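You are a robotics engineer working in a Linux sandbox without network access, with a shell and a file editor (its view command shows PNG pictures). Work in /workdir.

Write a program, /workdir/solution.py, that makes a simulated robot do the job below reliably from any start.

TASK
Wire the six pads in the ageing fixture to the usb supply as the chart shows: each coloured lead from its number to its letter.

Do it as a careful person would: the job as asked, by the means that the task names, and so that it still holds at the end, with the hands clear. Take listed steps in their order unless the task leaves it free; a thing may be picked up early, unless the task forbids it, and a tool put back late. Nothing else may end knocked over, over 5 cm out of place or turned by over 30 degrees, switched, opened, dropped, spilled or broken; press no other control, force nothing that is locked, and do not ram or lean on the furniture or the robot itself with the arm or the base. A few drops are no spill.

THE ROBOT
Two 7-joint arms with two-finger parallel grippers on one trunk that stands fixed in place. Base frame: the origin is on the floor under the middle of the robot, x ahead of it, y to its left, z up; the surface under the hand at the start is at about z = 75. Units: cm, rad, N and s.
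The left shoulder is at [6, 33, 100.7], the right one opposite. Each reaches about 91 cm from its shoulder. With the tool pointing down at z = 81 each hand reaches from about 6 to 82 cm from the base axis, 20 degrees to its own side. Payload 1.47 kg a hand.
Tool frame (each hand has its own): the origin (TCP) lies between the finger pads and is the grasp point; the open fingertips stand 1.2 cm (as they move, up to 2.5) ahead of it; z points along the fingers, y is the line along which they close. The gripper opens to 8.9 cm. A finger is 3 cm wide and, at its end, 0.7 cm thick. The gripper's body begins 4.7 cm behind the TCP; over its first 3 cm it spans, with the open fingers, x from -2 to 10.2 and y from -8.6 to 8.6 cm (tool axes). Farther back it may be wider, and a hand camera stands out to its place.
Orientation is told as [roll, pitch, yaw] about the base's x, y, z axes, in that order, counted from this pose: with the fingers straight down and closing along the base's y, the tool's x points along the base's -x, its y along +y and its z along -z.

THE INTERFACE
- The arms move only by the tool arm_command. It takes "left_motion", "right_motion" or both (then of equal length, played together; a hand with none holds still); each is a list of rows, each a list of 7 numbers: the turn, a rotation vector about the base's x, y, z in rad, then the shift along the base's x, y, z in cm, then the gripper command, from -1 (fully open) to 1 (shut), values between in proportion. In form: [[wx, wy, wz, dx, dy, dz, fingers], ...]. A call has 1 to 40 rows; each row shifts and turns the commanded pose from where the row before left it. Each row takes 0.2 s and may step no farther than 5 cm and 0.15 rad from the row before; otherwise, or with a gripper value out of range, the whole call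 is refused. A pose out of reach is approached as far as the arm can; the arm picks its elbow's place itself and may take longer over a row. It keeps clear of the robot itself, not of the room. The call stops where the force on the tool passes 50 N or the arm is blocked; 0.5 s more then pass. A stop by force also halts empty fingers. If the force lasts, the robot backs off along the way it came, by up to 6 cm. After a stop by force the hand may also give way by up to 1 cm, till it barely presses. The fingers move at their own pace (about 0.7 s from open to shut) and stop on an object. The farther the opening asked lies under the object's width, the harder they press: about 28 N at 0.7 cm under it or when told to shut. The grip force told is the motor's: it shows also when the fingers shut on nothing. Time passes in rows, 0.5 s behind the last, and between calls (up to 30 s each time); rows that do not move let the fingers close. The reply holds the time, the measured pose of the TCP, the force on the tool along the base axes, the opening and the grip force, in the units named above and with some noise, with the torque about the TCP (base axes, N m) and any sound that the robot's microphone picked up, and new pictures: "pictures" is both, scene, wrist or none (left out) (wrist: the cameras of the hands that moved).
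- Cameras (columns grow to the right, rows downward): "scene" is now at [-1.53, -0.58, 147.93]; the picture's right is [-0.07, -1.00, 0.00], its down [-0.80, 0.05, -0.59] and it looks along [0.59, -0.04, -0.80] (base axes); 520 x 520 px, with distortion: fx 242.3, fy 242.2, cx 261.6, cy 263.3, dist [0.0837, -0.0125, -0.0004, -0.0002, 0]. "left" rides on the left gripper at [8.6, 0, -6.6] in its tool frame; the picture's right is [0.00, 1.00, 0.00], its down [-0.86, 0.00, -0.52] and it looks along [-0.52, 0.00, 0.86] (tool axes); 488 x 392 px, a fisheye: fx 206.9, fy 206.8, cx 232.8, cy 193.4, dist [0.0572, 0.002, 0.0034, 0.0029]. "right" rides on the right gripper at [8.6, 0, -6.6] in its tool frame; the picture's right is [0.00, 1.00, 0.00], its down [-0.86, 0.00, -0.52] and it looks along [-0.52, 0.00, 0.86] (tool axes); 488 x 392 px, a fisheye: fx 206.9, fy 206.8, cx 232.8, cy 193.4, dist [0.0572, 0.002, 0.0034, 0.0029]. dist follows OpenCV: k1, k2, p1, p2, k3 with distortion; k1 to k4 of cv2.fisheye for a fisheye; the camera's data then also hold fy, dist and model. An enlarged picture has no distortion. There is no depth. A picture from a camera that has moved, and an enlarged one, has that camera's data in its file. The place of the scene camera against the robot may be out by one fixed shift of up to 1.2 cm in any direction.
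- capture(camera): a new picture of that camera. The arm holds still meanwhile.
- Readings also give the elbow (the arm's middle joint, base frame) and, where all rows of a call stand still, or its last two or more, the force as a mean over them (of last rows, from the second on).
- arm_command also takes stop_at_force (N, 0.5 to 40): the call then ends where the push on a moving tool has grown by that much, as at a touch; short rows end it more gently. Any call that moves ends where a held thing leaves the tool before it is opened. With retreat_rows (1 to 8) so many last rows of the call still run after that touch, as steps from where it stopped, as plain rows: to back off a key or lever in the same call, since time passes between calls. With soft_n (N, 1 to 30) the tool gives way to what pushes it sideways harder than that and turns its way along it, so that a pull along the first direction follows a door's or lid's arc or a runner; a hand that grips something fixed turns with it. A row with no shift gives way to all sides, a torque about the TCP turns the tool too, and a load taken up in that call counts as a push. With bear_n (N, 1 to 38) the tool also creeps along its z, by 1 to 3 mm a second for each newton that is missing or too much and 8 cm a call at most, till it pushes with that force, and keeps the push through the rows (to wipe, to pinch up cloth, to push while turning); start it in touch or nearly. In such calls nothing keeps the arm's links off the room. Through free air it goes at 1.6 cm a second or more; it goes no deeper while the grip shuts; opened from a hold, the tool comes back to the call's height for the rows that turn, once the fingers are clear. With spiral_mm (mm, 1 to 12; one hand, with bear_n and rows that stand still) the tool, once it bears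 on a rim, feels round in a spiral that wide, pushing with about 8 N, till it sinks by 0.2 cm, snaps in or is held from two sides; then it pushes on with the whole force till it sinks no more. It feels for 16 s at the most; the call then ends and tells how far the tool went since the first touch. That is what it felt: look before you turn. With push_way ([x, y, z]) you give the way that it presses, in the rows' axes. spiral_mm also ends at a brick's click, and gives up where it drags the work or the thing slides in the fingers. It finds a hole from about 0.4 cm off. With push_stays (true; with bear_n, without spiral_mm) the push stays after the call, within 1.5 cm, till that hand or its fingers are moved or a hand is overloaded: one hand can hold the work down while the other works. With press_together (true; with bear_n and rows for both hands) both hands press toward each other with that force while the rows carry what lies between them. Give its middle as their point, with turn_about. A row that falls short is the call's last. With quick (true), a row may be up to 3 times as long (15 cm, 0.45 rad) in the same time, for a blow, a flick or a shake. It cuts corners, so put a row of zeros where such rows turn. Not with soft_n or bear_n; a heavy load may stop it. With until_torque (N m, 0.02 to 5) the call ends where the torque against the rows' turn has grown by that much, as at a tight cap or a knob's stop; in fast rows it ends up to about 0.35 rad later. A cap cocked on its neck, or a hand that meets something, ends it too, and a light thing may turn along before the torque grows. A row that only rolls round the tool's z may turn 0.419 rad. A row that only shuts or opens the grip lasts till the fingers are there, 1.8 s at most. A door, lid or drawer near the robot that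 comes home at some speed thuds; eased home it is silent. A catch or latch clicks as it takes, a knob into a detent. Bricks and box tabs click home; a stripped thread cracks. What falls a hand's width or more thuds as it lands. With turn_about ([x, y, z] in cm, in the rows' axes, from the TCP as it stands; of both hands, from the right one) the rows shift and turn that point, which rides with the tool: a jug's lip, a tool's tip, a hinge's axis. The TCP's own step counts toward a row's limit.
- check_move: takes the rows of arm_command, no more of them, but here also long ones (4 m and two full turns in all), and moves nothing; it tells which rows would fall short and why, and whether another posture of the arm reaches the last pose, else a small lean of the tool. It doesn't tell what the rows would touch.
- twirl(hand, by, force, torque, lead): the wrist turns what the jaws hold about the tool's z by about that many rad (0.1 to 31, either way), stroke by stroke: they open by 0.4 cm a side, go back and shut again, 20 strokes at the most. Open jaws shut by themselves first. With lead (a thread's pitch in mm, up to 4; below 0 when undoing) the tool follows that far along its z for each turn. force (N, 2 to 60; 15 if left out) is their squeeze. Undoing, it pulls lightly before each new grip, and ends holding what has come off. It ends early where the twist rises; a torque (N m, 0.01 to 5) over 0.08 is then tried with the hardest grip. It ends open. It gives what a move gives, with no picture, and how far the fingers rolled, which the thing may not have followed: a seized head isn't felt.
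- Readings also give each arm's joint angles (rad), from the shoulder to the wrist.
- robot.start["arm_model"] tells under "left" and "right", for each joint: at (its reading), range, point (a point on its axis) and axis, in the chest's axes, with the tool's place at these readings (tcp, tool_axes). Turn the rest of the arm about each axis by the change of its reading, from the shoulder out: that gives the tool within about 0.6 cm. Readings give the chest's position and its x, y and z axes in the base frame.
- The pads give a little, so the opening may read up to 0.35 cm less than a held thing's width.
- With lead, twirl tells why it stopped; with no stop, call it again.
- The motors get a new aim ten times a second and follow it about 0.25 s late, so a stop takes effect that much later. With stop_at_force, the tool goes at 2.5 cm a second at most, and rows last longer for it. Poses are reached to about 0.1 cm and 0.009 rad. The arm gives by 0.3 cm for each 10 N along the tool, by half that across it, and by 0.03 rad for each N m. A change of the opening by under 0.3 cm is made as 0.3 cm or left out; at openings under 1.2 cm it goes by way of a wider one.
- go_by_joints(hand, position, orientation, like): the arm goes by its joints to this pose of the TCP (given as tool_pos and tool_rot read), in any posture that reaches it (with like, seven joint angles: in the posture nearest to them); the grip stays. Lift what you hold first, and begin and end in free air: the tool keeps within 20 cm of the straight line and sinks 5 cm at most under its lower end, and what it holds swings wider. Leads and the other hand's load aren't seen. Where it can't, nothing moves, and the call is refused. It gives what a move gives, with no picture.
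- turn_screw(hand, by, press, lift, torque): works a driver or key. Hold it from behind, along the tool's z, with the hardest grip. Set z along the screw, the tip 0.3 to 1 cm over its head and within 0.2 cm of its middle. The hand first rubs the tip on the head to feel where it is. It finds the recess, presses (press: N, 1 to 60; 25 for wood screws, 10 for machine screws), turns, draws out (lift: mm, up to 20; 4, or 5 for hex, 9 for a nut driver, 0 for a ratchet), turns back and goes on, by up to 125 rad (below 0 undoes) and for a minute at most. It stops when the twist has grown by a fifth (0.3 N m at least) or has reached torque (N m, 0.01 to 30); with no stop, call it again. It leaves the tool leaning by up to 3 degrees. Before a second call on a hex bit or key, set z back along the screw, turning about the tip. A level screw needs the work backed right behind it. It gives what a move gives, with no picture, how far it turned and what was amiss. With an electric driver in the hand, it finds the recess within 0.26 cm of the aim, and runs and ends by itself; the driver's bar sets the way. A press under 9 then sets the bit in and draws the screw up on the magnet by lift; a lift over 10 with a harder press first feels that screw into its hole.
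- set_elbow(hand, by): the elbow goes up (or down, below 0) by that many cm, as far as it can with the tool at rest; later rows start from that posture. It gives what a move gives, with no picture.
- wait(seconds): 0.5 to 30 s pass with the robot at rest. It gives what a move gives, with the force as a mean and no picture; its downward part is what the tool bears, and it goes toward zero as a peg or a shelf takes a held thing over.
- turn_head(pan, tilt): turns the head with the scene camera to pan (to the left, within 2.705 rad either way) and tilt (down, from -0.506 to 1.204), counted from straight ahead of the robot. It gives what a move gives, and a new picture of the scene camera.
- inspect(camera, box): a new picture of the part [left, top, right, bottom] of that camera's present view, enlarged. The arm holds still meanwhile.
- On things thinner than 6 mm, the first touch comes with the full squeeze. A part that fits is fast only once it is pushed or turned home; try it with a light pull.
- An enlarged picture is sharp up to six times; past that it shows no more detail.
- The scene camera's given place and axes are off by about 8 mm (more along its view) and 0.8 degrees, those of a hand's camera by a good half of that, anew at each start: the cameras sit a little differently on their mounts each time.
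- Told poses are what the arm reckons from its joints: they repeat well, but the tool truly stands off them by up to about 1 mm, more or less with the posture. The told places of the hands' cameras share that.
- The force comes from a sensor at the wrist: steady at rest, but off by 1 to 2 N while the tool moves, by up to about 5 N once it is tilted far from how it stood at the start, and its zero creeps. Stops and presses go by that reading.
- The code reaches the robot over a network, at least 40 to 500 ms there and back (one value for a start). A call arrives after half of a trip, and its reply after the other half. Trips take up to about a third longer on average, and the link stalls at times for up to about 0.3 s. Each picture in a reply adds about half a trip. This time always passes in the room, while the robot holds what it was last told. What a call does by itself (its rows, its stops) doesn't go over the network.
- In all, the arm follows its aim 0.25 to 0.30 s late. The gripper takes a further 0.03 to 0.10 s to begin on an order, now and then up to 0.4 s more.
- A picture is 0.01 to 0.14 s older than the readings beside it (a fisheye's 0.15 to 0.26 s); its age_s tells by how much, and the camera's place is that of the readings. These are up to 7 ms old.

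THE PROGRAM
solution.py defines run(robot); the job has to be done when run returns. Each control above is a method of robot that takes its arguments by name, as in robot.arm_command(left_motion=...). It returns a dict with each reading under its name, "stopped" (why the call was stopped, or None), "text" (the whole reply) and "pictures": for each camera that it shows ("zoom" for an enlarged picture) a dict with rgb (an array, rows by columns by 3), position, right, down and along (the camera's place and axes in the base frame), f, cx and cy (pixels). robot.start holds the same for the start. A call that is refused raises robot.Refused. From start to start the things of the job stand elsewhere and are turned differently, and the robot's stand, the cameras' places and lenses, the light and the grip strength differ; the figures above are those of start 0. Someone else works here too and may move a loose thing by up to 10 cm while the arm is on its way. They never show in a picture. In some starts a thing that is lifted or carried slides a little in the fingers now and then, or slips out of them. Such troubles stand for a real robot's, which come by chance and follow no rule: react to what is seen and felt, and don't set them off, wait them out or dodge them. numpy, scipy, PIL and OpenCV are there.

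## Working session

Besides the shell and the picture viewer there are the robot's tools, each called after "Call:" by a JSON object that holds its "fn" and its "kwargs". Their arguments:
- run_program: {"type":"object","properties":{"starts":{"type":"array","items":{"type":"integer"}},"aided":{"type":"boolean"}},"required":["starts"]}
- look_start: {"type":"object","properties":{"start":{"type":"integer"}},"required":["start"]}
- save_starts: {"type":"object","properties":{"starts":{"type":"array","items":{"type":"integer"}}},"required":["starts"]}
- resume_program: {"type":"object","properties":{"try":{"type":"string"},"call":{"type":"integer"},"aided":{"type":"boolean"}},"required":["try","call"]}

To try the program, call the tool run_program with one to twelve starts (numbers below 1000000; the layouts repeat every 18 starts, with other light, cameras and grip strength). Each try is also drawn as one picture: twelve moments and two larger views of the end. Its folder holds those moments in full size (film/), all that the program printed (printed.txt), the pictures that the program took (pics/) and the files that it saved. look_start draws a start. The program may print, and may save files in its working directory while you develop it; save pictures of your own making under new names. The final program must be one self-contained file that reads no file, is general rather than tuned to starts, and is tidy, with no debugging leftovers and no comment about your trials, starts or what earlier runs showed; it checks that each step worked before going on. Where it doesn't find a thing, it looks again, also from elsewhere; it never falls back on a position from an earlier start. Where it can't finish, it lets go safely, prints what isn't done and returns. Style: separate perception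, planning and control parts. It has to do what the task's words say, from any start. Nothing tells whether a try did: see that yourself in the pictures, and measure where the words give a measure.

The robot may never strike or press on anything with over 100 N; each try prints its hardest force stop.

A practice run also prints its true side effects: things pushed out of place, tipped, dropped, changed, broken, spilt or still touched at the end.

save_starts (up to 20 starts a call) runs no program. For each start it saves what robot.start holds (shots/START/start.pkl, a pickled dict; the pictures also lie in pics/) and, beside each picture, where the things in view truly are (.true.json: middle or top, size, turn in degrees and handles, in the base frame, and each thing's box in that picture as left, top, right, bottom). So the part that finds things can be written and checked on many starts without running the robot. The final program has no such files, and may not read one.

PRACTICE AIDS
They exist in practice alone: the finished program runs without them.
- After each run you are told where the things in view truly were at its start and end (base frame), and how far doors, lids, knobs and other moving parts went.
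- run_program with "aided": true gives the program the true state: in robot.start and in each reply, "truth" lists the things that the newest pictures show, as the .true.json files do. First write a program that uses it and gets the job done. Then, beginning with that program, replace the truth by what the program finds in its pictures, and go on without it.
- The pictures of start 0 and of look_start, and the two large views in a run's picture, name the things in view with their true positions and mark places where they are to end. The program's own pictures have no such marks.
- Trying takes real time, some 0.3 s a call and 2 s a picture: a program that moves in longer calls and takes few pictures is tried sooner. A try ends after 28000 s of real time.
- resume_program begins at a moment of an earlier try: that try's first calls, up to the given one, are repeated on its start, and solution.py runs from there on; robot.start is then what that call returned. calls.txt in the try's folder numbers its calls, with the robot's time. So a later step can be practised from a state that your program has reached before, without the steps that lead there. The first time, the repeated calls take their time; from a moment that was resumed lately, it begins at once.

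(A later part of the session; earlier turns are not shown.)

View /workdir/view/orange41.png

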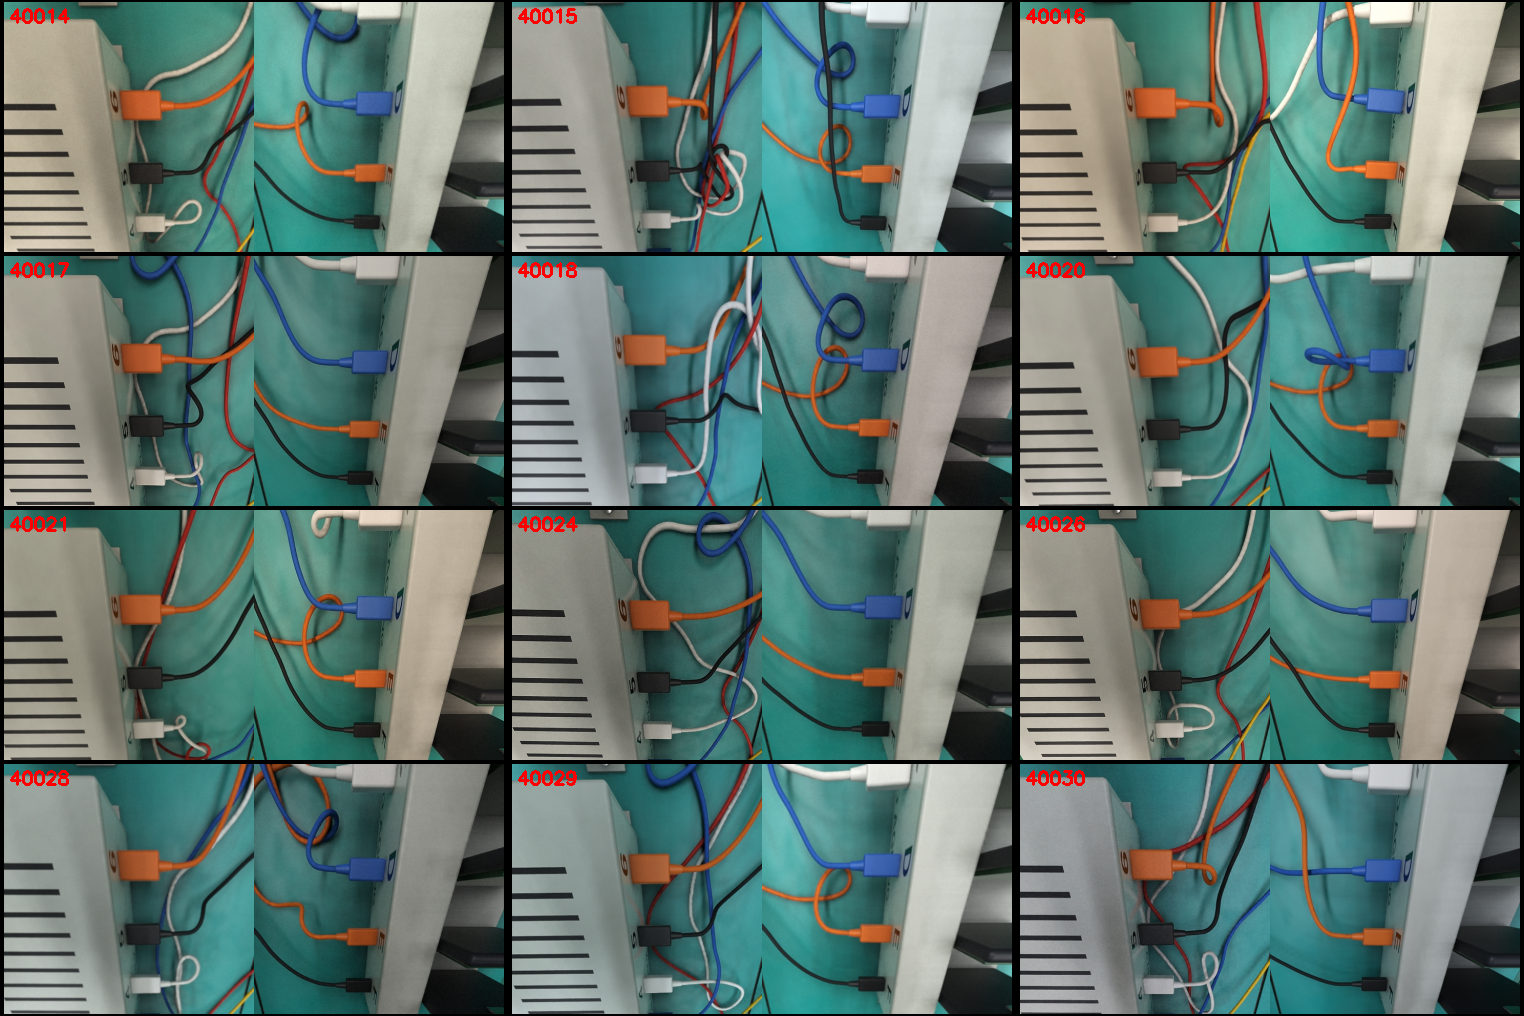

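View /workdir/runs/041_start40030/film.png

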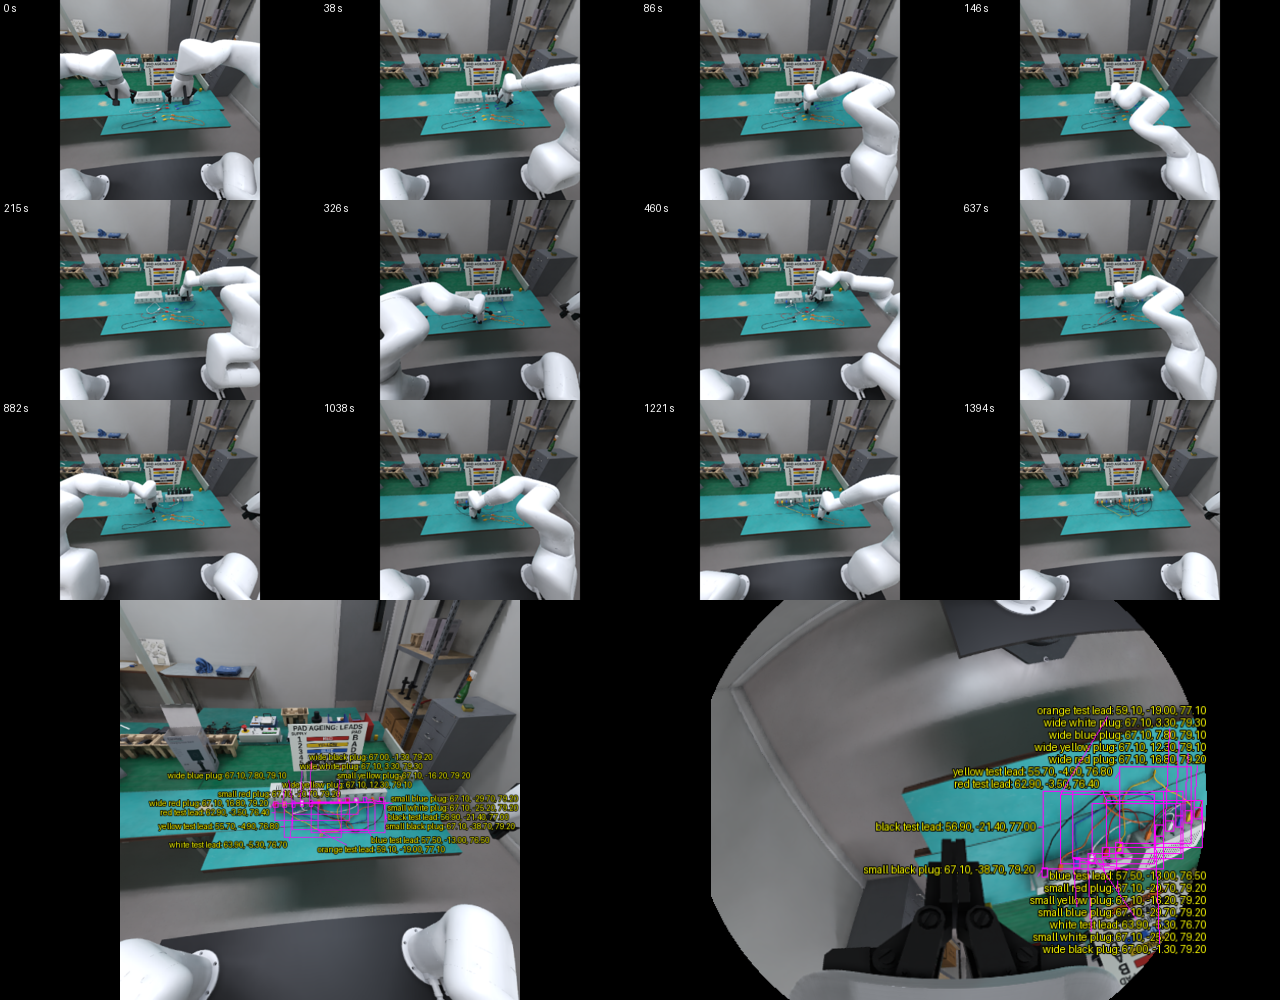

